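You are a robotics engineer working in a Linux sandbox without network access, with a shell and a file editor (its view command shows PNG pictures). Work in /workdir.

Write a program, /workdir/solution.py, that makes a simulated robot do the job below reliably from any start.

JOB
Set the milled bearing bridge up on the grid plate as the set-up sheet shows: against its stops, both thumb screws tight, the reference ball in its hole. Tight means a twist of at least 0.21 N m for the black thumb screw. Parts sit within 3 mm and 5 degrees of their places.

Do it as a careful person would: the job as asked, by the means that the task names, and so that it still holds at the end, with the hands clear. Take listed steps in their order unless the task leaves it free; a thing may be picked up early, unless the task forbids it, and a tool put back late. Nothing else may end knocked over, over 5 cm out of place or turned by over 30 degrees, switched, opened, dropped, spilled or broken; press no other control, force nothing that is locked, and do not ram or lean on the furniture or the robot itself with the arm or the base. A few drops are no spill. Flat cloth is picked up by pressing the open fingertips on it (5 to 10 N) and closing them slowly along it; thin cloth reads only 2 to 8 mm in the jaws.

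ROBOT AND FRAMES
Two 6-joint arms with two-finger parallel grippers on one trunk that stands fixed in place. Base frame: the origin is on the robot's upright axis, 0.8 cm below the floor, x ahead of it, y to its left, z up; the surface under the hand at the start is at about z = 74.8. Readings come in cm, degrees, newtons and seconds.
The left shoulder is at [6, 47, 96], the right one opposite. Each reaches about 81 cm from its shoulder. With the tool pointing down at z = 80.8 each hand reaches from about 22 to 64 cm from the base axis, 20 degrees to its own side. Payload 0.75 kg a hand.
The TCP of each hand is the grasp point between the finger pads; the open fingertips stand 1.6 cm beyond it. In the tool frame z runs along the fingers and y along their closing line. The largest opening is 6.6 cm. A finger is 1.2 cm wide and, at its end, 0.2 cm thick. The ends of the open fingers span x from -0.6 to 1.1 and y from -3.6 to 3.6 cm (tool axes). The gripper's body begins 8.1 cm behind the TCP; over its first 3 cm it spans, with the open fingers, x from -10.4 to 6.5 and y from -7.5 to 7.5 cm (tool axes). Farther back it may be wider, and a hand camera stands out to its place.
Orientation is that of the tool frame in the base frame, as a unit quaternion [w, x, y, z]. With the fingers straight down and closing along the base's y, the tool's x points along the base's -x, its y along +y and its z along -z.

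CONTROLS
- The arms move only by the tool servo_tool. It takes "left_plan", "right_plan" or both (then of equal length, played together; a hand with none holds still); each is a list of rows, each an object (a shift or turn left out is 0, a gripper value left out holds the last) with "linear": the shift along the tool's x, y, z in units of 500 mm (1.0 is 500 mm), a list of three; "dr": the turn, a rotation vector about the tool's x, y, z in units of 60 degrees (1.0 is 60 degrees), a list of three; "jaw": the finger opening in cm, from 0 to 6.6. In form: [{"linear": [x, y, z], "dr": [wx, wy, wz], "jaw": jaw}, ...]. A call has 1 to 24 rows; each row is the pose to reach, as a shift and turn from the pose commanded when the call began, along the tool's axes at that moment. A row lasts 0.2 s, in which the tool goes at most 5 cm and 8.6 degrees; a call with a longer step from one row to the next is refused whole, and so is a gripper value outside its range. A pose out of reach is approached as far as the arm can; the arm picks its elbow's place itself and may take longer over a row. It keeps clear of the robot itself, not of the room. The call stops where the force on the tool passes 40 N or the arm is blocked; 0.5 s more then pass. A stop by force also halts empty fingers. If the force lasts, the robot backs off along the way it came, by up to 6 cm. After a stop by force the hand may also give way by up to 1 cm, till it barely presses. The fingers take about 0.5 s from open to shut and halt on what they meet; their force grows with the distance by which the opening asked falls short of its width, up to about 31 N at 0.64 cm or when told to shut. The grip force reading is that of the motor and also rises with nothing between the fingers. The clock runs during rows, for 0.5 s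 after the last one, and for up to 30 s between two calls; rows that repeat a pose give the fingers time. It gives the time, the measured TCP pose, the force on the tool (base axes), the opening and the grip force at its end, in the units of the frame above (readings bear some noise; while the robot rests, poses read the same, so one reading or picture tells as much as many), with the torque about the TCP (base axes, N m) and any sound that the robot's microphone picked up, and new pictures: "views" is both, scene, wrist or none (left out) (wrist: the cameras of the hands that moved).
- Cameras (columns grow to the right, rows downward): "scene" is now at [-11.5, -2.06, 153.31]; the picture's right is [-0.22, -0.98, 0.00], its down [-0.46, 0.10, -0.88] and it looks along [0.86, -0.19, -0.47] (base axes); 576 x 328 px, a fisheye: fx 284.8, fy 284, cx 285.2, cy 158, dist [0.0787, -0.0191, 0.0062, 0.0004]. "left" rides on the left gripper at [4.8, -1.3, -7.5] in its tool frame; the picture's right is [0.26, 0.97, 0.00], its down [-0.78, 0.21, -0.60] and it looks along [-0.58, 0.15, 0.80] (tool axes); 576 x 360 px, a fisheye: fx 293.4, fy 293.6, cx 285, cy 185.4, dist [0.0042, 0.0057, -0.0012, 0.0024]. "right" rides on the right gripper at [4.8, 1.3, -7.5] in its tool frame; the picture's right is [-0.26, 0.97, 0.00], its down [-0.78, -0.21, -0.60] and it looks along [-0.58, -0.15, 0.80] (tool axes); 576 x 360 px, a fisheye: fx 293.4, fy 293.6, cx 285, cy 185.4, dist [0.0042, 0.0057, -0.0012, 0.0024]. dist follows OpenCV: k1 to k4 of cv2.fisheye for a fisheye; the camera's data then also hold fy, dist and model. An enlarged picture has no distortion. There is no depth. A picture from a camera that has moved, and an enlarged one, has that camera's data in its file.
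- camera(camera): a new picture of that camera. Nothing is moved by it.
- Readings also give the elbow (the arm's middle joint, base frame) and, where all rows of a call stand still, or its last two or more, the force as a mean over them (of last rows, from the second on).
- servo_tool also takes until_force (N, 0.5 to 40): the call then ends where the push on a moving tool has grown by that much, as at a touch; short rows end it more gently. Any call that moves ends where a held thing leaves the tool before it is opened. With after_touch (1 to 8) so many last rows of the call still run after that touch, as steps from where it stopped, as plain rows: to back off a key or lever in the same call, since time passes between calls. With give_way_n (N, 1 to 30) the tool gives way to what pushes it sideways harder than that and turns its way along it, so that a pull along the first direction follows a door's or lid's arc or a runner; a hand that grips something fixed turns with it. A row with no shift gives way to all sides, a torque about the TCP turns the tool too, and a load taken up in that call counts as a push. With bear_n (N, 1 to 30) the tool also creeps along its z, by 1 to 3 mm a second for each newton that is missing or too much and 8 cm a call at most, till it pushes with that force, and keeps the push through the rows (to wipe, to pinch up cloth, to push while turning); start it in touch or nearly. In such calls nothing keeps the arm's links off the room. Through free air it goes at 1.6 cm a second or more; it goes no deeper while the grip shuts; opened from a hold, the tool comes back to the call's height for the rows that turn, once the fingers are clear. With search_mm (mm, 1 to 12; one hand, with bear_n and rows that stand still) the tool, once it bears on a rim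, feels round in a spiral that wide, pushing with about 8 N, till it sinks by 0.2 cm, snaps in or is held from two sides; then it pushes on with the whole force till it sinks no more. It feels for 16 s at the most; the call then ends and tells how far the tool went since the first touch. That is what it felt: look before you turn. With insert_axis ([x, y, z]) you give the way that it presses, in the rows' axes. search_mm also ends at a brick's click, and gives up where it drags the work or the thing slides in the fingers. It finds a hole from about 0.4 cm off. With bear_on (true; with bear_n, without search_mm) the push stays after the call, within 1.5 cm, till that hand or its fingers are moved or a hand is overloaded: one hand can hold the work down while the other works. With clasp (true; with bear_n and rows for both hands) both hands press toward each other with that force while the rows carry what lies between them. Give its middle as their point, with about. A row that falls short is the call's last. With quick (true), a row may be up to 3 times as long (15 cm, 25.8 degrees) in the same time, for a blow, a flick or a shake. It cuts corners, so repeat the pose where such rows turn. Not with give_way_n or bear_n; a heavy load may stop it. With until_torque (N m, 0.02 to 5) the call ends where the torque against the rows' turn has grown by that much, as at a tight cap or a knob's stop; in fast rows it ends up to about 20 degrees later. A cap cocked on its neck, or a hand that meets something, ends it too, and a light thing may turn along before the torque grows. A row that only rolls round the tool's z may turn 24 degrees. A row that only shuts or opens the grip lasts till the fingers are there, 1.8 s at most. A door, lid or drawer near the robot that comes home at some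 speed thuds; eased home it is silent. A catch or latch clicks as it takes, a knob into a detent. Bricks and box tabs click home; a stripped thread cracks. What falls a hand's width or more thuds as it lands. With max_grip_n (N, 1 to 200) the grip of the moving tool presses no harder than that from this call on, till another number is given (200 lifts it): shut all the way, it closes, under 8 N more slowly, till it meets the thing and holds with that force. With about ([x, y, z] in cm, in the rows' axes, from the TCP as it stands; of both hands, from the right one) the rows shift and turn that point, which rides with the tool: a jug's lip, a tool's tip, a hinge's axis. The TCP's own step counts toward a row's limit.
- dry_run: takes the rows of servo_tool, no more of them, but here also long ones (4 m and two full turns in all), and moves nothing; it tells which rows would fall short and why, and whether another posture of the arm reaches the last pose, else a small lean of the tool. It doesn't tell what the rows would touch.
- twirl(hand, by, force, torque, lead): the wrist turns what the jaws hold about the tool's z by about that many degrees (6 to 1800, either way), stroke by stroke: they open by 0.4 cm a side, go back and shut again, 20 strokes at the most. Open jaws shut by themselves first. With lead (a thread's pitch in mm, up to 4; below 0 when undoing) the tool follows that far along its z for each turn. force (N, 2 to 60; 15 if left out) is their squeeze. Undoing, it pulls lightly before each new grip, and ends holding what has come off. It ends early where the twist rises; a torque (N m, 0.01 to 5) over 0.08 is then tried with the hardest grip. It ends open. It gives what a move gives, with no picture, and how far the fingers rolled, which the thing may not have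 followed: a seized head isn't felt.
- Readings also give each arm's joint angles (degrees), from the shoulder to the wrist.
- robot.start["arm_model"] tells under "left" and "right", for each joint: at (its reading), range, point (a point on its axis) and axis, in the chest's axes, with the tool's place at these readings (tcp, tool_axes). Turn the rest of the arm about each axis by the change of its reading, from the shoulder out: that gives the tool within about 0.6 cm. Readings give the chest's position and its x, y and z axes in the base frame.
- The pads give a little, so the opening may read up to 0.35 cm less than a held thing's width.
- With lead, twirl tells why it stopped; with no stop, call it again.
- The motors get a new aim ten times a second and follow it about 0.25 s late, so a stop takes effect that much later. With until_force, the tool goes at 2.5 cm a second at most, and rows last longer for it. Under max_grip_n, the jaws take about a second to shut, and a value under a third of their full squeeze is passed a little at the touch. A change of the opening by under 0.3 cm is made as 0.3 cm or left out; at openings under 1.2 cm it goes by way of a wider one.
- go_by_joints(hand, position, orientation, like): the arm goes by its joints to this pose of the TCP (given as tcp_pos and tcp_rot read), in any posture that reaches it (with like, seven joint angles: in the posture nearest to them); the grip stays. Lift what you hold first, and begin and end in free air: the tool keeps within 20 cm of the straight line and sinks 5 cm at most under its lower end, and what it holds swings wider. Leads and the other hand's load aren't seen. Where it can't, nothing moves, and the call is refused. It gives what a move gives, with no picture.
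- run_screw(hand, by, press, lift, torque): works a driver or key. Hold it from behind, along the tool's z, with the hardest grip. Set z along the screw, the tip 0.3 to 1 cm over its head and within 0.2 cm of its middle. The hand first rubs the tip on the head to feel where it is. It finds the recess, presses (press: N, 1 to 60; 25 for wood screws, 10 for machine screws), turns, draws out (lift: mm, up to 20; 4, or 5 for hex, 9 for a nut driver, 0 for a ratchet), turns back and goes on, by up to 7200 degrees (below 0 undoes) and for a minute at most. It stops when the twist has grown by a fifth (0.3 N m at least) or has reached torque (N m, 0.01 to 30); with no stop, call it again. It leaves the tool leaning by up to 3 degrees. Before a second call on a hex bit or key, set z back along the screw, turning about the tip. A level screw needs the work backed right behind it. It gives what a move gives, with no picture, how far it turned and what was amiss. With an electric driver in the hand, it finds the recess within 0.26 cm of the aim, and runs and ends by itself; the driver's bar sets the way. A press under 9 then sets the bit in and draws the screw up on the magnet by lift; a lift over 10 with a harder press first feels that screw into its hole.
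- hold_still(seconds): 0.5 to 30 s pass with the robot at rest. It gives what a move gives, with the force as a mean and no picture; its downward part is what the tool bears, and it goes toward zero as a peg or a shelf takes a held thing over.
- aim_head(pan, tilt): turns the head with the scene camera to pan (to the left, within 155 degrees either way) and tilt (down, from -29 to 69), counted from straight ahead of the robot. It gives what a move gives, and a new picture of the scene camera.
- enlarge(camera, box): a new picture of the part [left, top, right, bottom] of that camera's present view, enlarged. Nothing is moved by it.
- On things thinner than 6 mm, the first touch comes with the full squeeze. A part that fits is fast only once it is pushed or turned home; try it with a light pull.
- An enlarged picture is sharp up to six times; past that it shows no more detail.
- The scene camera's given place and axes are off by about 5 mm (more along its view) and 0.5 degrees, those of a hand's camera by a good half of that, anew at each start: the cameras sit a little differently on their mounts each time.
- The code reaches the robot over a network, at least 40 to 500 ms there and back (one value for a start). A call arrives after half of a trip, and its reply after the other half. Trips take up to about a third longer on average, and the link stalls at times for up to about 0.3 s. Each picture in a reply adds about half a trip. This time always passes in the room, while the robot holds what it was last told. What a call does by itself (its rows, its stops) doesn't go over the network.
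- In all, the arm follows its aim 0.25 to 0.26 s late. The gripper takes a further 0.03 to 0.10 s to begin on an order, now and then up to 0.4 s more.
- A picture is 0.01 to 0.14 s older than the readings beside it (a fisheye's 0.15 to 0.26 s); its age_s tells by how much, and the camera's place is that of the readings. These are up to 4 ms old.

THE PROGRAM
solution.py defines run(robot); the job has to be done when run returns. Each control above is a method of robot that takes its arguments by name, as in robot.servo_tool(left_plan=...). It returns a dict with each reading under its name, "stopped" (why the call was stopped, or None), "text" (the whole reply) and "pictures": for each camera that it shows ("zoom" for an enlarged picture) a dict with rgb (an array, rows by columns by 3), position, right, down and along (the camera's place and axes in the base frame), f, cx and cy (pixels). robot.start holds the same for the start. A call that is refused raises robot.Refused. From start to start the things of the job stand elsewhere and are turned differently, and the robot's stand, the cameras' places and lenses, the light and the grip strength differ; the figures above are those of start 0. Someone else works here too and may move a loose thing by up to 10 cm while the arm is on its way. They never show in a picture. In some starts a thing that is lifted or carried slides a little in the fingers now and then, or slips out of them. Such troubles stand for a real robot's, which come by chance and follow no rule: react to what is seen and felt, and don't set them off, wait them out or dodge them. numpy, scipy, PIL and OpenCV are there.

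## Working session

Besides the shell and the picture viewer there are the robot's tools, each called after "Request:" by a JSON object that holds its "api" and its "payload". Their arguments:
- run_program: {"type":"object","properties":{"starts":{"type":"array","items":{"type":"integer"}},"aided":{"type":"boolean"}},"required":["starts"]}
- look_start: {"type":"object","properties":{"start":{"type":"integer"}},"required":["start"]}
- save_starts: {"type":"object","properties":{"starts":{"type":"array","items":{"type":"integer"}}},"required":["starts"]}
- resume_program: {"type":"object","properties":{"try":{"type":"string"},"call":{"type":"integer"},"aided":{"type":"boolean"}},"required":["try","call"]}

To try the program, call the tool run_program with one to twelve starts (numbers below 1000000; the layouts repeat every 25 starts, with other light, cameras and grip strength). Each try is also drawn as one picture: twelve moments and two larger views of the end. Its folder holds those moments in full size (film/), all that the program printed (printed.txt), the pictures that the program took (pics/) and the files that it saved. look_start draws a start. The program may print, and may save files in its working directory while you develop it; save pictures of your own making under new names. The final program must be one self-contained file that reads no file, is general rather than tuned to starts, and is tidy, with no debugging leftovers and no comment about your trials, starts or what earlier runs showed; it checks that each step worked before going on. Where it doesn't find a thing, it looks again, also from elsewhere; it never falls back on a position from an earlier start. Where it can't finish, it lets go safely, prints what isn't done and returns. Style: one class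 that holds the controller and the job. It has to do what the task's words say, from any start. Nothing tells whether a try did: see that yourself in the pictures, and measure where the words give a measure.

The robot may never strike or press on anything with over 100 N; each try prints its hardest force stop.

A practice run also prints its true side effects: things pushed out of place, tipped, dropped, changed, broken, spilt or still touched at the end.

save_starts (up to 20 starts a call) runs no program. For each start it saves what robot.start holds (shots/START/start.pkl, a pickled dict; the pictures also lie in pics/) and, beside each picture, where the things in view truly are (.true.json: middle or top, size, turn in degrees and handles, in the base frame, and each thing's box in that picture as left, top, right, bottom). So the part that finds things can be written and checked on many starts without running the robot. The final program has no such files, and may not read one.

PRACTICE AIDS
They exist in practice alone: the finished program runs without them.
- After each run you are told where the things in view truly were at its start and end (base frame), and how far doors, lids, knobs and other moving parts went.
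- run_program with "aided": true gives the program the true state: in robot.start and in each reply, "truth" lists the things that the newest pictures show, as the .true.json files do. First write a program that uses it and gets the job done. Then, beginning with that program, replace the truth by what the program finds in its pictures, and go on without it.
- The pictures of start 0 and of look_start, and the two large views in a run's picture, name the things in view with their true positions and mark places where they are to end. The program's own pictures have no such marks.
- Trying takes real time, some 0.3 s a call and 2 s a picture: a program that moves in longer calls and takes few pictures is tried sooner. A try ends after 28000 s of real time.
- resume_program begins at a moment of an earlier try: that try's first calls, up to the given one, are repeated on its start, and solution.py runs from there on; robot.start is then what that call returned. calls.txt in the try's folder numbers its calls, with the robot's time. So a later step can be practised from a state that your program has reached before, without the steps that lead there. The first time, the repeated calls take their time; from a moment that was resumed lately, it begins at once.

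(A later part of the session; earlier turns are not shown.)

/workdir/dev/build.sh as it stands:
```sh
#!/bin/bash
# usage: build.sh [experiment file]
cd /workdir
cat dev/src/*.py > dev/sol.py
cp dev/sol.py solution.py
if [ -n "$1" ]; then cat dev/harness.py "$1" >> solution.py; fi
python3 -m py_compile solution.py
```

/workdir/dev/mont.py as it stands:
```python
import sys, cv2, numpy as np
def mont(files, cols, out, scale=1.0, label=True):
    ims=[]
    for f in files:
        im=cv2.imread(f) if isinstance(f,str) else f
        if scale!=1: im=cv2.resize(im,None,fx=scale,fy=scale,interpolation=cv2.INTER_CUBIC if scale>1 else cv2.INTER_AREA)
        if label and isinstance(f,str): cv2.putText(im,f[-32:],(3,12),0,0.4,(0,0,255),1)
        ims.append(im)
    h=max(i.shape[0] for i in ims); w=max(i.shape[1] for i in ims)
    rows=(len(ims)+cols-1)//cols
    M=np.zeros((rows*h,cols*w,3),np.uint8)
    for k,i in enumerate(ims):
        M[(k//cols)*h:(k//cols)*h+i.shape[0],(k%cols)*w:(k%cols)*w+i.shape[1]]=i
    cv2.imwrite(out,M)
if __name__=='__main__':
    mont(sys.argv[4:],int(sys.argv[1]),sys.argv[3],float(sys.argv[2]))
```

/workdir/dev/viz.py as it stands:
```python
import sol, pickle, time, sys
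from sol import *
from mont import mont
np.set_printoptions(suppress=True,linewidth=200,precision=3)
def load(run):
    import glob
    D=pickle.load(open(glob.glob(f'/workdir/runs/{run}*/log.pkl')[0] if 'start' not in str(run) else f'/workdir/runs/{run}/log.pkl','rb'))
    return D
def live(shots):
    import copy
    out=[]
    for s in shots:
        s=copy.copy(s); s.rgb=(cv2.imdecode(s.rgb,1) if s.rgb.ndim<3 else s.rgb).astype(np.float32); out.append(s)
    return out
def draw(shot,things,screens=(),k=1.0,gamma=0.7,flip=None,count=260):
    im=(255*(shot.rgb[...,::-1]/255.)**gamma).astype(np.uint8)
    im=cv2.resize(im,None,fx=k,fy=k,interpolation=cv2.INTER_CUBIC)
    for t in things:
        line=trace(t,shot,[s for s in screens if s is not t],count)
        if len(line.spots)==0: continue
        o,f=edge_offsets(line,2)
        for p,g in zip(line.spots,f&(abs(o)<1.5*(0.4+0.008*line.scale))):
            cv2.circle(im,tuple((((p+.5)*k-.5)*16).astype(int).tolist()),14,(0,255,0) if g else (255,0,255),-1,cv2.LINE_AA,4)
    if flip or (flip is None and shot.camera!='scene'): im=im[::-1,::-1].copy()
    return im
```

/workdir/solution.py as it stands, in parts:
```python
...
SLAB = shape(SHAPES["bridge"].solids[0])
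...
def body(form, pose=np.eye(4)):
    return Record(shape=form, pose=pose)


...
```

```bash
cd /workdir && cat dev/harness.py dev/e16.py | head -150; head -40 dev/und.py; ls shots | wc -l
```

```text
# ================= development harness
import pickle, time, traceback, copy, builtins
np.set_printoptions(suppress=True, linewidth=220, precision=2)
LINES=[]
def say(*a): LINES.append(' '.join(str(x) for x in a))
class Logged:
    def __init__(s, robot, n0=0): s.robot=robot; s.start=robot.start; s.Refused=robot.Refused; s.log=[]; s.n=n0; s.last=dict(robot.start); s.wait={}
    def __getattr__(s, name):
        def f(**kw):
            t=time.time(); s.n+=1; r=getattr(s.robot,name)(**kw); s.last.update(r); w=s.wait.setdefault(name,[0,0]); w[0]+=1; w[1]=round(w[1]+time.time()-t,1)
            s.log.append(dict(name=name,kw=kw,r={k:v for k,v in r.items() if k!='pictures'},n=s.n))
            extra=[l for l in r['text'].split('\n') if not l.startswith(('time_s','left_','right_','chest','head pan','left joints','right joints','stops so far'))]
            if (extra and name=='servo_tool') or r['stopped']: say('   !!#%d'%s.n,name,str(r['stopped'])[:70],[x for x in extra if not x.startswith('stop')])
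            return r
        return f
KEEP=[]
def keep(tag,job,**kw):
    def small(v):
        if isinstance(v,(list,tuple)): return [small(x) for x in v]
        if hasattr(v,'rgb'):
            v=copy.copy(v); v.rgb=cv2.imencode('.jpg',v.rgb.astype(np.uint8),[1,97])[1]; v.__dict__.pop('cache',None); return v
        if hasattr(v,'pose') and hasattr(v,'shape'): return body(v.shape,v.pose.copy())
        return copy.deepcopy(v)
    KEEP.append(dict(tag=tag,n=job.robot.n,**{k:small(v) for k,v in kw.items()}))
def checkpoint(job,name):
    d={k:v for k,v in job.__dict__.items() if k!='robot'}
    pickle.dump((job.robot.n,d),open('cp_%s.pkl'%name,'wb')); say('CHECKPOINT',name,'call',job.robot.n,'t',job.robot.last['time_s'])
def restore(robot,path):
    n,d=pickle.load(open(path,'rb')); job=object.__new__(Dev); job.__dict__.update(d); job.robot=Logged(robot,n); job.note(robot.start); JOB.append(job)
    for p in job.parts: p.shape,p.grips=SHAPES[p.kind],grips_for(p.kind)
    return job
def dump(job):
    say(job.robot.wait,'cpu %.0f'%time.process_time())
    pickle.dump(dict(log=job.robot.log,keep=KEEP,state={k:v for k,v in job.__dict__.items() if k!='robot'}),open('log.pkl','wb')); open('trace.txt','w').write('\n'.join(LINES)+'\n')
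JOB=[]; TAG=['']
_fit_body=fit_body
def fit_body(thing,shots,doubt,screens=(),pivot=None,sheen=False):
    f=_fit_body(thing,shots,doubt,screens,pivot,sheen)
    if TAG[0]:
        kind=[k for k in SHAPES if SHAPES[k] is thing.shape][0]; m=thing.shape.middle
        say('   fit[%d]'%len(KEEP),TAG[0],kind,'pose',f.pose[:3,3],'d',at(f.pose,m)-at(thing.pose,m),turn_vector(f.pose[:3,:3]@thing.pose[:3,:3].T).round(1),'merit %.2f'%f.merit)
        keep(TAG[0],JOB[0],shots=shots,kind=kind,prior=thing.pose,pose=f.pose,doubt=doubt,screens=list(screens),pivot=pivot,merit=f.merit)
    return f
class Dev(SetUp):
    def st(s,arm,*a): say('  #%d'%s.robot.n,*a,'gap',arm.gap,'F',(s.base[:3,:3]@arm.wrench[:3]).round(0))
    def spot(s,arm,part,*a): TAG[0]='spot'; super().spot(arm,part,*a)
    def spot_in_hand(s,arm,part): TAG[0]='hand'; super().spot_in_hand(arm,part)
    def candidates(s,shot,part,count):
        TAG[0]='find' if part.last is not None else ''; t=time.process_time(); got=super().candidates(shot,part,count)
        if got: say('  #%d found'%s.robot.n,shot.camera,part.kind,'%.0fs'%(time.process_time()-t),*[six(g).round(1) for g in got])
        return got
    def confirm(s,part,shot): TAG[0]='confirm'; super().confirm(part,shot)
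    def review(s,p):
        TAG[0]='review'; say('   gaps hand',stop_gaps(p.goal,p.pose)); super().review(p)
    def lay_down(s,arm): say('#%d LAY DOWN'%s.robot.n); super().lay_down(arm)
    def check_grid(s,arm):
        T=s.tool(arm); shot=super().check_grid(arm); m=match_grid(shot,*dark_spots(shot),shot.pose,(4,2))
        say('   grid',m and (int(m.used.sum()),round(float(m.error),2)),'shift',s.tool(arm)[:3,3]-T[:3,3]); return shot
    def dip(s,arm,angle):
        T=s.tool(arm); super().dip(arm,angle); s.st(arm,'dip %.2f'%angle,s.tool(arm)[:3,3]-T[:3,3],'tip',at(s.tool(arm)@arm.load.in_hand,arm.load.shape.corners[:,2].min()*UP))
    def settle(s,arm,T,point,*a,**kw):
        misses=[]; g=s.glide
        def glide(*b,**k): g(*b,**k); m=at(T,point)-at(s.tool(arm),point); y=unit(T[:2,1]); misses.append(np.array([y@m[:2],y[1]*m[0]-y[0]*m[1],m[2]]))
        s.glide=glide
        try: super().settle(arm,T,point,*a,**kw)
        finally: del s.glide; s.st(arm,'settle',*misses,'turn',turn_vector(T[:3,:3]@s.tool(arm)[:3,:3].T).round(1),'q',arm.q.round(0))
    def sink(s,arm,height,*a,**k):
        T=s.tool(arm)
        try: super().sink(arm,height,*a,**k)
        finally: s.st(arm,'sink',s.tool(arm)[:3,3]-[*T[:2,3],height])
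    def jaws(s,arm,jaw,**k):
        T=s.tool(arm); super().jaws(arm,jaw,**k); s.st(arm,'jaws',round(jaw,1),s.tool(arm)[:3,3]-T[:3,3])
    def take(s,a,part,g):
        say('#%d TAKE'%s.robot.n,part.kind,a.name,'tilt %.0f width %.1f cost %.1f'%(np.degrees(np.arccos(-g.pose[2,2])),g.width,g.cost),six(part.pose).round(1)); super().take(a,part,g)
    def put(s,a,part,P): say('#%d PUT'%s.robot.n,part.kind,six(P).round(1)); super().put(a,part,P)
    def lay_against_stops(s,a,part): super().lay_against_stops(a,part); say('   gaps held',stop_gaps(part.goal,s.tool(a)@part.in_hand))
    def in_place(s,part):
        r=super().in_place(part)
        if part.kind=='bridge' and part.pose[2,3]>0: say('   gaps seen',stop_gaps(part.goal,part.pose),r)
        return r
    def stroke(s,part): a,g,h=super().stroke(part); say('#%d TURN'%s.robot.n,a.name,h[[0,-1]],'tilt %.0f'%np.degrees(np.arccos(-g.pose[2,2]))); return a,g,h
    def play(s,arm,rows,**k):
        T=s.tool(arm); r=super().play(arm,rows,**k)
        if 'until_torque' in k:
            tr=[t for t in s.robot.last.get('truth',[]) if 'screw' in t['name']]; tr=sorted(tr,key=lambda t:length(t['centre']-arm.told[:3,3]))[:1]
            say('    #%d stroke'%s.robot.n,round(k['until_torque'],2),r,'turned %.0f'%turn_vector(s.tool(arm)[:3,:3]@T[:3,:3].T)[2],arm.wrench[3:],s.robot.last[arm.name+'_finger_force'],[(t['yaw'],t['centre'][2]) for t in tr])
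        return r
    def recover(s,*a): say('#%d TROUBLE'%s.robot.n,traceback.format_exc().split('\n')[-2]); super().recover(*a)
def steps(job,first,last=12):
    try:
        if first<0: job.prepare(); say('plate',six(inverse(job.base)),[len(a.views) for a in job.arms]); checkpoint(job,'p')
        for k in range(max(first,0),last):
            job.step(SHEET[k][0],SHEET[k][2]); checkpoint(job,k)
    except Exception: print(traceback.format_exc()[-900:])
    dump(job)
_peeping=peeping
def peeping(shot,edge,obstacles):
    t=time.process_time(); pose=_peeping(shot,edge,obstacles); job=JOB[0]; keep('peek',job,shots=[shot],pose=pose,edge=edge)
    say('#%d PEEK'%job.robot.n,'%.0fs'%(time.process_time()-t),None if pose is None else (six(pose)[[0,1,5]],at(inverse(edge)@pose,SLAB.corners)[:,0].max().round(1)),truth(job)); job.peeked=pose; return pose
def truth(job): return [(x['centre'],x['yaw']) for x in job.robot.last.get('truth',[]) if 'bridge' in x['name']]
_drag=SetUp.drag
def drag(s,arm,a,b):
    g=s.glide; D=frame(arm.shoulder)@inverse(arm.root); inset=lambda T:[6.83,2.87,1.2]-np.abs(at(inverse(s.peeked)@T,HEEL))
    say('  DRAG',at(D@a,HEEL),at(D@b,HEEL),'tilt %.0f'%(180-lean(a)),s.joints(arm,a).round(0),'inset',inset(a))
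    def glide(*p,**k):
        if len(p)==2: s.st(arm,'end',s.tool(arm)[:3,3]-b[:3,3]); keep('end',s,shots=[s.snap(arm)]); say(truth(s))
        g(*p,**k)
        if len(p)==3: s.st(arm,'on',inset(s.tool(arm))); keep('on',s,shots=[s.snap(arm)])
    s.glide=glide
    try: return _drag(s,arm,a,b)
    finally: del s.glide
Dev.drag=drag
def run(robot):
    job=Dev(Logged(robot)); JOB.append(job); steps(job,-1); job.withdraw()
from lay import *
import glob,os
def things(n):
    out=[]
    for f in sorted(glob.glob(f'/workdir/shots/{n}/pics/*.true.json'),reverse=True):
        for t in json.load(open(f))['things']:
            if not any(o['centre']==t['centre'] for o in out): out.append(t)
    return out
import lay; lay.true_things=things
N=sorted(int(d) for d in os.listdir('/workdir/shots'))
BR={}
for n in N:
    b=[t for t in things(n) if 'bridge' in t['name']]
    if b:
        try: BR.setdefault(n%25,inverse(true_plate(n))@frame(np.r_[b[0]['centre'][:2],b[0]['foot_top_z'][0]],rot('z',b[0]['yaw'])))
        except Exception: pass
if __name__=='__main__':
  print(len(N))
  for n in N:
    try: P=true_plate(n)
    except Exception: print(n,'?'); continue
    if P[0,3]<50:
        B=P@BR[n%25] if n%25 in BR else np.eye(4); c=at(B,SHAPES['bridge'].corners)
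        print(n,n%25,P[:3,3].round(1),bearing(P[:3,0]).round(0),'bridge',six(B)[[0,1,5]].round(1),'boss',at(B,[2,0,0])[:2].round(1),'max x %.1f min y %.1f'%(c[:,0].max(),c[:,1].min()))
145
```

View /workdir/runs/057_start233/pics/096_zoom.png

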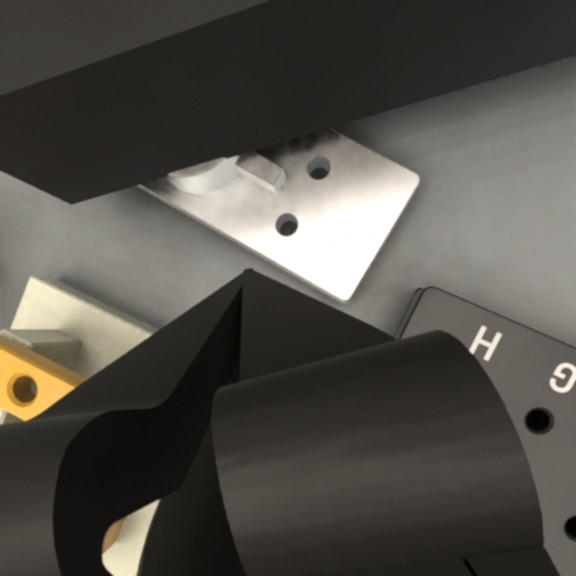

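```bash
cd /workdir/dev && python3 und.py 2>&1 | tail -30; cat deck.py | head -30; echo ----; cat tow.py | head -40; cd .. && bash dev/build.sh dev/e16.py
```

```text
145
5 5 [ 40.5 -42.7  76.4] -125.0 bridge [  12.1  -53.9 -132. ] boss [ 10.8 -55.4] max x 18.8 min y -60.9
11 11 [ 33.4 -75.5  76.4] -134.0 bridge [   8.4  -73.2 -158. ] boss [  6.5 -73.9] max x 15.8 min y -78.4
14 14 [ 39.1 -43.2  76.6] -128.0 bridge [   7.4  -50.8 -136. ] boss [  6.  -52.1] max x 14.3 min y -57.6
20 20 [ 32.3 -47.6  76.6] -137.0 bridge [   5.   -45.8 -120. ] boss [  4.  -47.6] max x 10.9 min y -53.2
29 4 [ 40.4 -43.3  76.4] -128.0 bridge [  11.5  -46.5 -113. ] boss [ 10.7 -48.3] max x 16.8 min y -53.9
30 5 [ 40.5 -42.7  76.1] -125.0 bridge [  12.1  -53.9 -132. ] boss [ 10.8 -55.4] max x 18.8 min y -60.9
38 13 [ 39.  -41.7  76.6] -128.0 bridge [ 12.4 -38.9 -90.1] boss [ 12.4 -40.9] max x 15.3 min y -45.8
41 16 [ 39.6 -40.7  76.4] -124.0 bridge [  13.7  -54.9 -110. ] boss [ 13.  -56.7] max x 18.7 min y -62.3
502 2 [ 37.8 -43.3  76.1] -127.0 bridge [  8.3 -56.  -94. ] boss [  8.1 -58. ] max x 11.6 min y -63.0
515 15 [ 22.1 -55.2  76. ] -148.0 bridge [  -0.2  -47.9 -174. ] boss [ -2.2 -48.1] max x 6.9 min y -51.5
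530 5 [ 40.5 -42.7  76.4] -125.0 bridge [  12.1  -53.9 -132. ] boss [ 10.8 -55.4] max x 18.8 min y -60.9
537 12 [ 41.4 -42.3  75.6] -126.0 bridge [  21.1  -56.7 -123. ] boss [ 20.  -58.3] max x 27.2 min y -64.0
539 14 [ 39.1 -43.3  76.4] -128.0 bridge [   7.4  -50.8 -136. ] boss [  6.  -52.2] max x 14.3 min y -57.6
554 4 [ 40.4 -43.3  76.4] -128.0 bridge [  11.5  -46.5 -113. ] boss [ 10.7 -48.3] max x 16.8 min y -53.9
555 5 [ 40.5 -42.7  76.4] -125.0 bridge [  12.1  -53.9 -132. ] boss [ 10.8 -55.4] max x 18.8 min y -60.9
560 10 [ 36.9 -43.6  76.4] -130.0 bridge [   4.3  -48.1 -118.9] boss [  3.4 -49.9] max x 10.1 min y -55.5
570 20 [ 32.3 -47.6  76.4] -137.0 bridge [   5.   -45.9 -120. ] boss [  4.  -47.6] max x 10.9 min y -53.2
573 23 [ 35.4 -47.   76.1] -135.0 bridge [   2.7  -52.8 -154.9] boss [  0.9 -53.6] max x 10.1 min y -58.3
574 24 [ 39.3 -41.6  76.1] -126.0 bridge [  13.8  -50.1 -127. ] boss [ 12.6 -51.7] max x 20.2 min y -57.3
598 23 [ 35.4 -47.   76.2] -135.0 bridge [   2.7  -52.8 -154.9] boss [  0.9 -53.6] max x 10.1 min y -58.3
599 24 [ 39.3 -41.6  76.1] -126.0 bridge [  13.8  -50.1 -127. ] boss [ 12.6 -51.7] max x 20.2 min y -57.3
from viz import *
import re
L=[]
for s in (5,41,574,502):
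    for Ts,t in pickle.load(open(f'../runs/037_start{s}/dry.pkl','rb')):
        m=re.search(r"\(row (\d+): the arm would meet the robot's body; short by ([\d.]+)",t)
        if m and int(m[1])>2:
            k=int(m[1])-1; d=unit(Ts[2][:3,3]-Ts[1][:3,3]); L.append(frame(-d*float(m[2]))@Ts[k])
L=np.array(L); print(len(L))
B=hand_balls(0)
def f(x): return clearance([body(shape(box((-40,x[0]),(-x[1],x[1]),(x[2],x[3]))))],L,B)
r=least_squares(f,[17.9,60.6,77.6,83],diff_step=1e-3,loss='soft_l1',f_scale=.1); print(r.x,r.fun.std(),np.sort(r.fun)[[0,1,2,5,10,-10,-5,-3,-2,-1]])
print(r.fun[:62].round(2))
----
DECK = shape(box((-40, 17.9), (-60.6, 60.6), (76.9, 83)))
TRUE={5:(25.4,-16.73,-6.53),41:(25.95,-13.82,13.72),574:(21.96,-15.45,-.55),502:(28.01,-15.8,33.46)}
def haul(self, arm, part, verbose=say):
    deck = [body(DECK, arm.root @ frame(-arm.shoulder))]
    corners = at(part.pose, list(product((-6.35, 6.35), (-2.4, 2.4), (1.2,))))
    start = corners[distance_to(deck, corners + 4 * UP, 20).argmax()]
    ways = start + rot("z", np.arange(0, 360, 10))[:, None, :, 0] * np.linspace(0, 18, 7)[:, None]
    room = distance_to([self.fixed[0], *self.fixed[2:]], ways, 5).min(1)
    turns = np.array([pointing(heading, tilt) for heading, tilt in product(range(0, 360, 10), range(-55, -10, 5))])
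    out=[]
    for way,free in zip(ways,room):
        away=distance_to(deck, way[-1] + 4 * UP, 10)
        if free<2.5 or away<5: continue
        tools = frame(way, turns[:, None]) @ frame([0.22, 0, -1.6])
        q = self.joints(arm, tools)
        ease = comfort(q).min(1)
        gap = clearance([body(DECK)], frame(arm.shoulder) @ forward(q), hand_balls(0)).min(1)
        clear = clearance(self.bodies(part) + self.fences[:1], tools, hand_balls(0)).min(1)
        merit=np.minimum(ease/20,0)*10+np.minimum(ease/20,.5)+3*np.minimum(gap,.8)+3*np.minimum(clear,.7)+free/3+away/5
        k=merit.argmax(); out.append((merit[k],tools[k],free,away,ease[k],gap[k],clear[k],k//9*10+bearing(inverse(self.base)[:3,0]),-55+k%9*5,at(inverse(deck[0].pose),way[[0,-1]]).ravel()))
    out.sort(key=lambda e:-e[0])
    for o in out[:3]: verbose(np.round(o[0],2),np.round(o[2:-1],2),o[-1].round(1))
    return out[0][1]
```

```bash
cd /workdir && for s in 5 30 41 502 530 555 574 599 333 537 11; do for d in $(ls -d runs/*_start$s 2>/dev/null | tail -2); do echo "== $d"; grep -E "PEEK|DRAG|TROUBLE" $d/trace.txt 2>/dev/null | cut -c1-190 | head -6; grep -c CHECKPOINT $d/trace.txt 2>/dev/null; done; done; sed -n '/^def peeping/,$p' dev/src/40_fit.py
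```

```text
== runs/044_start5
#52 PEEK 7s (array([ 25.58, -16.75, 172.83]), np.float64(1.4)) [([12.1, -53.7, 75.9], -132.0)]
  DRAG [ 18.45 -50.79  75.24] [ 22.31 -46.2   75.25] tilt 36 [ -7.  21. 142.  -9.  53.  -5.] inset [ 0.6  0.6 -0. ]
#62 PEEK 7s (array([ 25.61, -16.73, 172.83]), np.float64(1.4)) [([12.1, -53.7, 75.9], -132.0)]
  DRAG [ 18.45 -50.83  75.24] [ 22.31 -46.23  75.25] tilt 36 [ -7.  21. 142.  -9.  53.  -5.] inset [ 0.6  0.6 -0. ]
#72 PEEK 7s (array([ 20.96, -20.21, -99.17]), np.float64(1.4)) [([12.1, -53.7, 75.9], -132.0)]
  DRAG [ 18.45 -50.83  75.24] [ 22.69 -45.77  75.25] tilt 36 [ -7.  21. 142.  -9.  53.  -5.] inset [ 0.6  0.6 -0. ]
1
== runs/045_start5
#38 PEEK 6s (array([ 20.89, -20.02, -99.21]), np.float64(1.6)) [([12.1, -53.7, 75.9], -132.0)]
  DRAG [ 18.79 -50.91  75.34] [ 22.65 -46.32  75.35] tilt 38 [ -9.  23. 140.  -7.  56.  -4.] inset [ 0.5  0.5 -0. ]
#47 PEEK 7s (array([ 25.49, -16.57, 172.79]), np.float64(1.6)) [([12.1, -53.7, 75.9], -132.0)]
  DRAG [ 18.79 -50.85  75.34] [ 22.65 -46.26  75.35] tilt 38 [ -9.  23. 140.  -7.  56.  -4.] inset [ 0.5  0.5 -0. ]
#56 PEEK 8s (array([ 25.45, -16.6 , 172.79]), np.float64(1.6)) [([12.1, -53.7, 75.9], -132.0)]
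  DRAG [ 18.79 -50.79  75.34] [ 22.65 -46.2   75.35] tilt 38 [ -9.  23. 140.  -7.  56.  -4.] inset [ 0.5  0.5 -0. ]
1
== runs/048_start30
#58 PEEK 6s (array([ 21.27, -19.98, -94.71]), np.float64(1.2)) [([12.1, -54.0, 75.6], -132.0)]
  DRAG [ 18.54 -50.65  75.32] [ 22.78 -45.59  75.32] tilt 38 [ -8.  23. 140.  -7.  56.  -3.] inset [ 0.4  0.4 -0. ]
#68 PEEK 7s (array([ 20.19, -15.59, 177.29]), np.float64(4.8)) [([15.9, -50.2, 75.6], -126.0)]
  DRAG [ 20.74 -46.69  75.32] [ 31.02 -34.43  75.33] tilt 36 [  5.  23. 138.  -4.  56.  -2.] inset [ 1.4  1.4 -0. ]
0
== runs/049_start30
#61 PEEK 7s (array([ 21.33, -19.92, -94.68]), np.float64(1.4)) [([12.1, -54.0, 75.6], -132.0)]
  DRAG [ 18.74 -50.65  75.38] [ 22.98 -45.59  75.38] tilt 38 [ -8.  23. 140.  -7.  56.  -3.] inset [ 0.4  0.4 -0. ]
#70 PEEK 7s (array([ 25.52, -16.5 , 173.32]), np.float64(1.4)) [([12.1, -54.0, 75.6], -132.0)]
  DRAG [ 18.74 -50.68  75.38] [ 22.59 -46.08  75.38] tilt 38 [ -8.  23. 140.  -7.  56.  -3.] inset [ 0.4  0.4 -0. ]
#79 PEEK 6s (array([ 25.54, -16.48, 173.32]), np.float64(1.4)) [([12.1, -54.0, 75.6], -132.0)]
  DRAG [ 18.74 -50.71  75.38] [ 22.59 -46.11  75.38] tilt 38 [ -8.  23. 140.  -7.  56.  -3.] inset [ 0.4  0.4 -0. ]
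13
== runs/045_start41
#37 PEEK 7s (array([ 23.12, -18.64, -76.79]), np.float64(1.0)) [([13.7, -54.6, 75.9], -110.0)]
  DRAG [ 18.26 -49.85  75.35] [ 22.39 -43.95  75.35] tilt 40 [ -9.  24. 139.  -2.  57.  -0.] inset [0.5 0.5 0. ]
#47 PEEK 7s (array([  26.05,  -14.12, -168.79]), np.float64(1.0)) [([13.7, -54.6, 75.9], -110.0)]
  DRAG [ 18.25 -49.85  75.35] [ 21.85 -43.62  75.36] tilt 40 [ -7.  24. 139.  -4.  57.  -1.] inset [0.5 0.5 0. ]
#57 PEEK 7s (array([ 23.07, -18.43, -76.79]), np.float64(1.2)) [([13.7, -54.6, 75.9], -110.0)]
  DRAG [ 18.33 -49.98  75.35] [ 22.46 -44.08  75.35] tilt 38 [ -7.  23. 141.  -4.  55.  -1.] inset [ 0.6  0.6 -0. ]
1
== runs/046_start41
#153 TROUBLE RuntimeError: the bridge is not where it was expected
#179 TROUBLE RuntimeError: the bridge is not where it was expected
#228 PEEK 8s (array([  26.05,  -13.76, -164.8 ]), np.float64(1.0)) [([13.7, -54.6, 75.9], -110.0)]
  DRAG [ 18.4  -49.66  75.37] [ 22.   -43.42  75.38] tilt 30 [ -5.  17. 146.  -6.  47.  -3.] inset [0.4 0.4 0. ]
#239 PEEK 8s (array([  26.02,  -13.3 , -160.8 ]), np.float64(1.0)) [([13.7, -54.6, 75.9], -110.0)]
  DRAG [ 18.42 -49.6   75.37] [ 21.46 -43.07  75.39] tilt 30 [ -5.  17. 146.  -6.  47.  -2.] inset [0.4 0.4 0. ]
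7
== runs/045_start502
#38 PEEK 8s None []
#40 PEEK 7s None []
#43 PEEK 7s (array([  28.03,  -15.46, -150.88]), np.float64(2.8)) [([8.2, -55.9, 75.7], -94.0)]
  DRAG [ 10.41 -61.82  75.33] [ 10.41 -73.82  75.33] tilt 46 [-102.   28.  137.   24.   62.    8.] inset [1.4 1.4 0. ]
1
== runs/046_start502
#199 PEEK 8s None []
#201 PEEK 7s None []
#204 PEEK 7s (array([  28.3 ,  -15.85, -146.98]), np.float64(2.8)) [([8.2, -55.9, 75.7], -94.0)]
  DRAG [ 10.3  -61.91  75.37] [ 10.3  -73.91  75.38] tilt 42 [-101.   26.  139.   24.   59.   10.] inset [1.4 1.4 0. ]
13
== runs/042_start530
#39 PEEK 7s (array([ 21.36, -20.18, -94.11]), np.float64(1.2)) [([12.1, -53.8, 75.9], -132.0)]
  DRAG [ 18.11 -50.99  75.47] [ 22.43 -46.    75.48] tilt 40 [-11.  24. 139.  -5.  58. -92.]
#48 PEEK 8s (array([ 25.38, -16.56, 173.89]), np.float64(1.4)) [([12.1, -53.8, 75.9], -132.0)]
  DRAG [ 18.03 -50.99  75.47] [ 21.96 -46.45  75.48] tilt 40 [-11.  24. 139.  -5.  58. -92.]
#57 PEEK 7s (array([ 20.89, -20.06, -98.11]), np.float64(1.4)) [([12.1, -53.8, 75.9], -132.0)]
  DRAG [ 18.03 -51.1   75.47] [ 21.95 -46.57  75.48] tilt 40 [-11.  24. 139.  -5.  58. -93.]
1
== runs/042_start555
#54 PEEK 6s (array([ 21.31, -20.14, -95.07]), np.float64(1.6)) [([12.1, -53.8, 75.8], -132.0)]
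  DRAG [ 18.37 -50.85  75.45] [ 22.61 -45.79  75.45] tilt 40 [-10.  24. 139.  -5.  58. -92.]
#63 PEEK 6s (array([ 25.68, -16.34, 176.93]), np.float64(1.6)) [([12.1, -53.8, 75.8], -132.0)]
  DRAG [ 18.38 -50.83  75.45] [ 22.23 -46.23  75.45] tilt 40 [-10.  24. 139.  -5.  58. -92.]
#72 PEEK 7s (array([ 20.89, -20.23, -99.07]), np.float64(1.6)) [([12.1, -53.8, 75.8], -132.0)]
  DRAG [ 18.37 -50.86  75.45] [ 22.22 -46.26  75.45] tilt 40 [-10.  24. 139.  -5.  58. -92.]
1
== runs/044_start574
#47 PEEK 7s (array([ 18.11, -19.29, -89.83]), np.float64(2.0)) [([13.9, -50.1, 75.6], -127.0)]
  DRAG [ 17.94 -46.26  75.19] [ 30.8  -30.94  75.17] tilt 40 [  2.  25. 140.  -2.  55.   6.] inset [1.4 1.4 0. ]
1
== runs/046_start574
#117 TROUBLE RuntimeError: the pin is not where it was expected
#142 TROUBLE RuntimeError: the pin is not where it was expected
#257 PEEK 7s (array([ 18.  , -19.26, -89.77]), np.float64(2.0)) [([13.9, -50.1, 75.6], -127.0)]
  DRAG [ 18.22 -46.07  75.23] [ 22.08 -41.47  75.23] tilt 32 [  3.  19. 145.  -2.  47.   6.] inset [1.2 1.2 0. ]
#266 PEEK 8s (array([  17.45,  -15.18, -177.77]), np.float64(4.6)) [([16.6, -46.5, 75.6], -124.0)]
  DRAG [ 20.56 -42.39  75.23] [ 29.56 -31.67  75.22] tilt 36 [ 26.  24. 137. -10.  55.   1.] inset [ 1.4  1.4 -0. ]
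13
== runs/049_start599
#63 PEEK 7s (array([ 18.05, -19.33, -89.72]), np.float64(2.0)) [([13.9, -50.1, 75.6], -127.0)]
  DRAG [ 17.94 -46.26  75.19] [ 30.8  -30.94  75.17] tilt 40 [  3.  25. 140.  -2.  55.   6.] inset [1.4 1.4 0. ]
13
== runs/054_start599
#61 PEEK 8s (array([ 17.95, -19.09, -89.57]), np.float64(2.2)) [([13.9, -50.1, 75.6], -127.0)]
  DRAG [ 18.14 -46.11  75.31] [ 31.   -30.79  75.3 ] tilt 38 [  3.  23. 141.  -2.  53.   6.] inset [ 1.4  1.4 -0. ]
#72 PEEK 8s None [([21.9, -41.5, 75.6], -121.0)]
#74 PEEK 8s None [([21.9, -41.5, 75.6], -121.0)]
#77 PEEK 8s None [([21.9, -41.5, 75.6], -121.0)]
#79 PEEK 7s None [([21.9, -41.5, 75.6], -121.0)]
13
== runs/054_start333
#58 PEEK 8s (array([ 22.01, -10.52, 174.72]), np.float64(6.8)) [([17.2, -53.4, 75.6], -133.0)]
  DRAG [ 22.72 -50.25  75.06] [ 24.45 -51.25  75.06] tilt 30 [-19.  21. 138.   9.  52.   7.] inset [1.4 1.4 0. ]
#258 PEEK 6s (array([ 22.24, -10.36, 170.72]), np.float64(7.0)) [([17.6, -53.5, 75.6], -136.0)]
  DRAG [ 22.92 -50.87  75.06] [ 24.73 -51.71  75.06] tilt 30 [-17.  21. 136.   5.  53.   4.] inset [1.4 1.4 0. ]
#308 PEEK 7s (array([ 22.  ,  -9.79, 170.72]), np.float64(7.6)) [([18.0, -53.6, 75.6], -138.0)]
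  DRAG [ 23.52 -51.02  75.06] [ 25.16 -52.16  75.06] tilt 28 [-17.  21. 137.   5.  52.   4.] inset [ 1.4  1.4 -0. ]
7
== runs/046_start537
13
== runs/047_start11
0
== runs/048_start11
13
def peeping(shot, edge, obstacles):
    """The pose of the bridge's slab if the picture shows both sides of a corner of it, or else None.

    The corner is looked for in front of the edge, a frame whose x leads out from under what hides the rest.
    """
    shifts = np.arange(-3, 3, 0.15)[:, None] * edge[:3, 1]
    best, record = None, 3
    for R, out, along in product(rot("z", np.arange(0, 180, 4)), np.arange(0, 8, 0.2), (-6, 0, 6)):
        corner = R @ SLAB.corners[np.argmax(SLAB.corners @ R[0])]
        pose = edge @ frame([out - corner[0], along - corner[1], 0], R)
        line = trace(body(SLAB, pose), shot, [], border=-999)
        if len(line.spots) >= 12:
            spots = pixels(shot, line.points + shifts[:, None])
            votes = closeness(line, spots, 0.1 * line.scale) * inside(shot, spots) - 0.45
            end = np.abs(at(inverse(pose), line.points)[:, 0]) > SLAB.corners[:, 0].max() - 0.01
            merit = np.sqrt((votes @ end).clip(0) * (votes @ ~end).clip(0))
            pose = frame(shifts[merit.argmax()]) @ pose
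            if merit.max() > record and distance_to(obstacles, at(pose, SLAB.skin)).min() > 0:
                best, record = pose, merit.max()
    return best


def edge_offsets(line, reach):
    """How far across the outline the picture's edge lies at each point, in pixels, and whether there is one."""
    steps = np.arange(-reach - 1.5, reach + 1.6, 0.5)
    across = line.spots[:, None] + steps[:, None] * line.normals[:, None]
    along = line.normals[:, None, ::-1] * [1, -1]
    profile = np.mean([sample(line.shot.rgb, across + k * along) for k in (-2, -1, 0, 1, 2)], 0)
    slope = length(profile[:, 4:] + profile[:, 3:-1] - profile[:, 1:-3] - profile[:, :-4])
    before, here, after, steps = slope[:, :-2], slope[:, 1:-1], slope[:, 2:], steps[3:-3]
    merit = np.sqrt(here) * (here >= before) * (here > after) * (here > 12) * np.exp(-(steps / reach) ** 2)
    best = np.arange(len(merit)), merit.argmax(1)
    bend = np.minimum(before[best] - 2 * here[best] + after[best], -1e-6)
    return steps[best[1]] + np.clip(0.25 * (before[best] - after[best]) / bend, -0.5, 0.5), merit[best] > 0


def fit_body(thing, shots, doubt, screens=(), pivot=None, sheen=False):
    """Fits a thing's outline to the pictures.

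    doubt is how far it may be off: along and about the axes of pivot, a frame fixed to the thing.
    Gives the pose, how well the pictures confirm it and how much of the outline shows (both 0 to 1).
    """
    doubt = np.array(doubt, float)
    pivot = np.eye(4) if pivot is None else pivot
    random = np.random.default_rng(0)

    def posed(x):
        return thing.pose @ pivot @ nudge(x[:6] * doubt) @ inverse(pivot)

    def traces(x):
        pose = posed(x)
        lines = [trace(body(thing.shape, pose), shot, screens) for shot in shots]
        lines = [line for line in lines if len(line.spots) >= 12]
        for line in lines:
            moved = [at(posed(x + step) @ inverse(pose), line.points) for step in 0.01 * np.eye(7)[:6]]
            line.slopes = (pixels(line.shot, np.array(moved)) - line.spots) / 0.01
        return lines

    x, cloud = np.zeros(7), np.eye(6)
    for stage in range(5):
        lines = traces(x)
        if not lines:
            return Record(pose=thing.pose, merit=0.0, shown=0.0)
        tries = random.multivariate_normal(np.zeros(6), cloud, 2500 if stage == 0 else 800)
        merit = -0.004 * ((x[:6] + tries) ** 2).sum(1)
        for line in lines:
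            moves = np.tensordot(tries, line.slopes, 1)
            merit += agreement(line, line.spots + moves, max(0.25 * moves.std(), 1.2), sheen) / len(lines)
        best = tries[np.argsort(-merit)[:25]]
        x[:6] += best[0]
        cloud = 0.5 * (best - best[0]).T @ (best - best[0]) / len(best)
    for reach in (5, 3, 2, 2):
        lines = traces(x) or lines
        offsets, found = (np.concatenate(part) for part in zip(*(edge_offsets(line, reach) for line in lines)))
        J = np.concatenate([np.c_[(line.slopes * line.normals).sum(2).T, 0.006 * line.scale * line.outward] for line in lines])
        noise = np.concatenate([0.4 + 0.008 * line.scale for line in lines])
        step = np.zeros(7)
        for width in np.linspace(reach, 1.2, 5):
            weight = found / (1 + ((offsets - J @ step) / (width * noise)) ** 2) ** 2 / (2.5 * noise) ** 2
            step = np.linalg.solve(J.T * weight @ J + np.eye(7), J.T * weight @ offsets - x)
        x += step
    lines = traces(x) or lines
    merit = np.mean([agreement(line, line.spots, 1.2 + 0.015 * line.scale, sheen) * min(len(line.spots) / 50, 1)
                     for line in lines])
    return Record(pose=posed(x), merit=merit, shown=np.mean([line.shown for line in lines]))
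```

```bash
cd /workdir && cp -r dev/src dev/src_v8 && sed 's/steps(job,-1); job.withdraw()/steps(job,-1,0)/' dev/e16.py > dev/e19.py && bash dev/build.sh dev/e19.py && cat /tmp/v1.py; cat dev/viz.py | head -40; cat dev/lay.py | head -50
```

```text
import sys; sys.path.insert(0,'/workdir/dev')
from viz import *
D=load(sys.argv[1]); K=D['keep']
ims=[]
for i in map(int,sys.argv[2:]):
    k=K[i]; s=live(k['shots'])[0]
    im=draw(s,[body(SHAPES[k['kind']],k['pose'])],k['screens'])
    im=cv2.resize(im,(480,480*im.shape[0]//im.shape[1]))
    cv2.putText(im,'%d %.2f'%(i,k['merit']),(130,20),0,0.6,(0,0,255),1)
    ims.append(im)
mont(ims,3,'/tmp/m.png')
import sol, pickle, time, sys
from sol import *
from mont import mont
np.set_printoptions(suppress=True,linewidth=200,precision=3)
def load(run):
    import glob
    D=pickle.load(open(glob.glob(f'/workdir/runs/{run}*/log.pkl')[0] if 'start' not in str(run) else f'/workdir/runs/{run}/log.pkl','rb'))
    return D
def live(shots):
    import copy
    out=[]
    for s in shots:
        s=copy.copy(s); s.rgb=(cv2.imdecode(s.rgb,1) if s.rgb.ndim<3 else s.rgb).astype(np.float32); out.append(s)
    return out
def draw(shot,things,screens=(),k=1.0,gamma=0.7,flip=None,count=260):
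    im=(255*(shot.rgb[...,::-1]/255.)**gamma).astype(np.uint8)
    im=cv2.resize(im,None,fx=k,fy=k,interpolation=cv2.INTER_CUBIC)
    for t in things:
        line=trace(t,shot,[s for s in screens if s is not t],count)
        if len(line.spots)==0: continue
        o,f=edge_offsets(line,2)
        for p,g in zip(line.spots,f&(abs(o)<1.5*(0.4+0.008*line.scale))):
            cv2.circle(im,tuple((((p+.5)*k-.5)*16).astype(int).tolist()),14,(0,255,0) if g else (255,0,255),-1,cv2.LINE_AA,4)
    if flip or (flip is None and shot.camera!='scene'): im=im[::-1,::-1].copy()
    return im
from viz import *
import json
def true_things(n):
    import glob
    if n>=100: 
        t=load(f'017_start{n}')['log'][0]['r']['truth']; return t['things'] if isinstance(t,dict) else t
    return json.load(open(f'/workdir/shots/{n}/pics/000_scene.true.json'))['things']
def true_plate(n):
    T=true_things(n); b=[t for t in T if t['name']=='reference ball'][0]
    loc={'reference ball':[(-21.3,1.35)],'yellow clamp':[(23.6,.28),(23.6,5.7)],'black thumb screw':[(35.0,.28),(35.0,5.7)]}
    P=frame(R=rot('z',b['yaw'])); P[:3,3]=np.r_[b['centre'][:2],b['foot_top_z'][1]]-at(P,[-21.3,1.35,5.65])
    A=[];B=[]
    for t in T:
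        if t['name'] in loc:
            c=np.array(loc[t['name']]); l=at(inverse(P),t['centre'])[:2]; A.append(c[length(c-l).argmin()]); B.append(t['centre'][:2])
    A=np.array(A)@[1,1j];B=np.array(B)@[1,1j]; r=((B-B.mean())*np.conj(A-A.mean())).sum(); r/=abs(r); o=B.mean()-r*A.mean()
    return frame([o.real,o.imag,P[2,3]],rot('z',np.degrees(np.angle(r))))
def true_bridge(n):
  for n in (n%25,n%25+25):
    if n>44: break
    b=[t for t in true_things(n) if 'bridge' in t['name']]
    if b: return inverse(true_plate(n))@frame(np.r_[b[0]['centre'][:2],b[0]['foot_top_z'][0]],rot('z',b[0]['yaw']))
def start(n): return pickle.load(open(f'/workdir/shots/{n}/start.pkl','rb'))
ALL=list(range(45))+[100,103,106,107,111,115,112,118,119,113]
if __name__=='__main__':
    for n in ALL:
        P=true_plate(n); B=true_bridge(n)
        if length(P[:2,3]-[57.5,-2])>5.5: print(n,P[:3,3].round(1),bearing(P[:3,0]).round(1),'bridge',None if B is None else (six(B)[[0,1,5]].round(1),'boss at',at(P@B,[2,0,0]).round(1)))
```

Request:
{"api": "run_program", "payload": {"starts": [230,233], "aided": true}}

```text
start 230: the program ran to its end; ended at 272 s after 89 calls; force stops 0; side effects: none; picture: runs/058_start230/film.png
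truly, at the start (base frame, cm): blue support middle [57.2, -13.1, 76.5], turned -125.0 degrees; red stop pin middle [54.8, -16.6, 77.5], turned -125.0 degrees; blue support middle [52.4, -20.0, 76.5], turned -125.0 degrees; blue support middle [58.7, -19.4, 76.5], turned -125.0 degrees; red stop pin middle [56.3, -22.8, 77.5], turned -125.0 degrees; reference ball middle [53.9, -26.2, 78.5], turned -125.0 degrees; yellow clamp middle [27.0, -62.1, 77.6], turned -125.0 degrees; black thumb screw middle [20.4, -71.4, 78.4], turned -125.0 degrees; black thumb screw middle [24.8, -74.5, 78.4], turned -125.0 degrees; leaflet middle [42.6, -81.5, 87.5], turned -128.0 degrees
truly, at the end (base frame, cm): red stop pin middle [54.8, -16.6, 77.5], turned -125.0 degrees; blue support middle [52.4, -20.0, 76.5], turned -125.0 degrees; blue support middle [58.7, -19.4, 76.5], turned -125.0 degrees; red stop pin middle [56.3, -22.8, 77.5], turned -125.0 degrees; reference ball middle [53.9, -26.2, 78.5], turned -125.0 degrees; milled bearing bridge middle [12.1, -53.8, 75.9], turned -132.0 degrees; yellow clamp middle [27.0, -62.1, 77.6], turned -125.0 degrees; yellow clamp middle [31.4, -65.3, 77.6], turned -125.0 degrees; black thumb screw middle [20.4, -71.4, 78.4], turned -125.0 degrees; black thumb screw middle [24.8, -74.5, 78.4], turned -125.0 degrees

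start 233: the program ran to its end; ended at 414 s after 114 calls; force stops 0; side effects: none; picture: runs/058_start233/film.png
truly, at the start (base frame, cm): blue support middle [56.9, -13.2, 76.4], turned -127.0 degrees; red stop pin middle [54.4, -16.6, 77.3], turned -127.0 degrees; red stop pin middle [60.8, -16.1, 77.3], turned -127.0 degrees; blue support middle [58.2, -19.5, 76.4], turned -127.0 degrees; red stop pin middle [55.7, -22.8, 77.3], turned -127.0 degrees; reference ball middle [53.1, -26.1, 78.4], turned -127.0 degrees; milled bearing bridge middle [17.2, -53.4, 75.7], turned -133.0 degrees; yellow clamp middle [25.0, -61.1, 77.5], turned -127.0 degrees; yellow clamp middle [29.3, -64.4, 77.5], turned -127.0 degrees; black thumb screw middle [18.2, -70.2, 78.3], turned -127.0 degrees; black thumb screw middle [22.5, -73.4, 78.3], turned -127.0 degrees; leaflet middle [39.2, -76.4, 87.4], turned -125.0 degrees
truly, at the end (base frame, cm): blue support middle [56.9, -13.2, 76.4], turned -127.0 degrees; red stop pin middle [54.4, -16.6, 77.3], turned -127.0 degrees; blue support middle [51.9, -19.9, 76.4], turned -127.0 degrees; red stop pin middle [60.8, -16.1, 77.3], turned -127.0 degrees; blue support middle [58.2, -19.5, 76.4], turned -127.0 degrees; red stop pin middle [55.7, -22.8, 77.3], turned -127.0 degrees; reference ball middle [53.1, -26.1, 78.4], turned -127.0 degrees; milled bearing bridge middle [17.6, -53.6, 75.7], turned -137.0 degrees; black thumb screw middle [18.2, -70.2, 78.3], turned -127.0 degrees; black thumb screw middle [22.5, -73.4, 78.3], turned -127.0 degrees; set-up sheet middle [74.3, -35.2, 87.4], turned -111.0 degrees
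```

```bash
cd /workdir && cp dev/final_057.py solution.py && for s in 230 233; do echo == $s; grep -v -E "^   fit|found" runs/058_start$s/trace.txt | cut -c1-200 | head -30; done
cat > /tmp/v2.py <<'E'
import sys; sys.path.insert(0,'/workdir/dev')
from viz import *
D=load(sys.argv[1]); ims=[]
for k in D['keep']:
    if k['tag'] in ('on','end','peek'):
        s=live(k['shots'])[0]
        if k['tag']=='peek': im=cv2.resize(draw(s,[body(SLAB,k['pose'])] if k['pose'] is not None else [],flip=False),(400,400))
        else: im=cv2.resize((255*(s.rgb[...,::-1]/255)**.6).astype(np.uint8)[70:250,190:370],(400,400),interpolation=cv2.INTER_CUBIC)
        cv2.putText(im,'%s %d'%(k['tag'],k['n']),(10,20),0,0.6,(0,0,255),1); ims.append(im)
mont(ims[:int(sys.argv[2])],3,'/tmp/m.png')
E
python3 /tmp/v2.py 058_start230 6
```

```text
== 230
#57 PEEK 6s (array([ 21.25, -20.19, -94.64]), np.float64(1.2)) [([12.1, -53.8, 75.9], -132.0)]
  DRAG [ 18.4  -50.81  75.17] [ 22.64 -45.76  75.18] tilt 30 [ -9.  17. 146.  -7.  48.  -4.] inset [0.5 0.5 0. ]
  #60 on [ 0.15  0.27 -0.22] gap 0.0 F [-0.  1.  4.]
  #62 end [-0.17  0.22 -0.38] gap 0.0 F [ 1. -1. -0.]
[([12.1, -53.8, 75.9], -132.0)]
#66 PEEK 6s (array([ 20.92, -20.21, -98.64]), np.float64(1.2)) [([12.1, -53.8, 75.9], -132.0)]
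  DRAG [ 18.39 -50.97  75.17] [ 22.64 -45.92  75.18] tilt 30 [-10.  17. 146.  -7.  48.  -5.] inset [0.5 0.5 0. ]
  #69 on [ 0.03  0.13 -0.1 ] gap 0.0 F [-2.  4.  9.]
  #71 end [-0.12  0.13 -0.38] gap 0.0 F [ 2. -3. -2.]
[([12.1, -53.8, 75.9], -132.0)]
#75 PEEK 6s (array([ 20.93, -20.21, -98.64]), np.float64(1.2)) [([12.1, -53.8, 75.9], -132.0)]
  DRAG [ 18.39 -50.99  75.17] [ 22.64 -45.93  75.18] tilt 30 [-10.  17. 146.  -7.  48.  -5.] inset [0.5 0.5 0. ]
  #78 on [ 0.2   0.2  -0.18] gap 0.0 F [ 1.  1. -2.]
  #80 end [-0.16  0.21 -0.36] gap 0.0 F [ 1. -3. -1.]
[([12.1, -53.8, 75.9], -132.0)]
#84 PEEK 6s None [([12.1, -53.8, 75.9], -132.0)]
#87 PEEK 6s (array([ 29.16, -21.37,  87.36]), np.float64(0.2)) [([12.1, -53.8, 75.9], -132.0)]
#89 PEEK 6s None [([12.1, -53.8, 75.9], -132.0)]
plate [  40.53  -42.97   75.67   -0.     -0.   -125.46] [0, 5]
CHECKPOINT p call 89 t 271.5
{'go_by_joints': [5, 14.7], 'aim_head': [2, 6.8], 'enlarge': [19, 37.1], 'servo_tool': [43, 324.3], 'camera': [20, 21.6]} cpu 107
== 233
   !!#53 servo_tool None ["right hand out of reach, approached as far as the arm can: row 12 (row 12: the arm would meet the robot's body; short by 0.4 cm and 1.0 degrees)"]
#58 PEEK 6s (array([ 21.68, -10.52, 175.24]), np.float64(7.0)) [([17.2, -53.4, 75.7], -133.0)]
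  DRAG [ 22.92 -50.25  75.53] [ 24.46 -51.54  75.53] tilt 30 [-19.  20. 138.   9.  53.   8.] inset [1.4 1.4 0. ]
  #61 on [ 1.41  1.31 -0.07] gap 0.0 F [-1.  3. -2.]
  #63 end [ 0.17 -0.71 -0.23] gap 0.0 F [-0. -5.  9.]
[([17.6, -53.6, 75.7], -137.0)]
   !!#91 servo_tool None ["right hand out of reach, approached as far as the arm can: row 17 (row 17: the arm would meet the robot's body; short by 0.4 cm and 2.0 degrees)"]
plate [  38.73  -42.18   76.92   -0.     -0.   -127.22] [0, 5]
CHECKPOINT p call 114 t 413.1
{'go_by_joints': [12, 36.8], 'aim_head': [2, 8.5], 'enlarge': [30, 135.8], 'servo_tool': [45, 431.5], 'camera': [25, 30.5]} cpu 214
```

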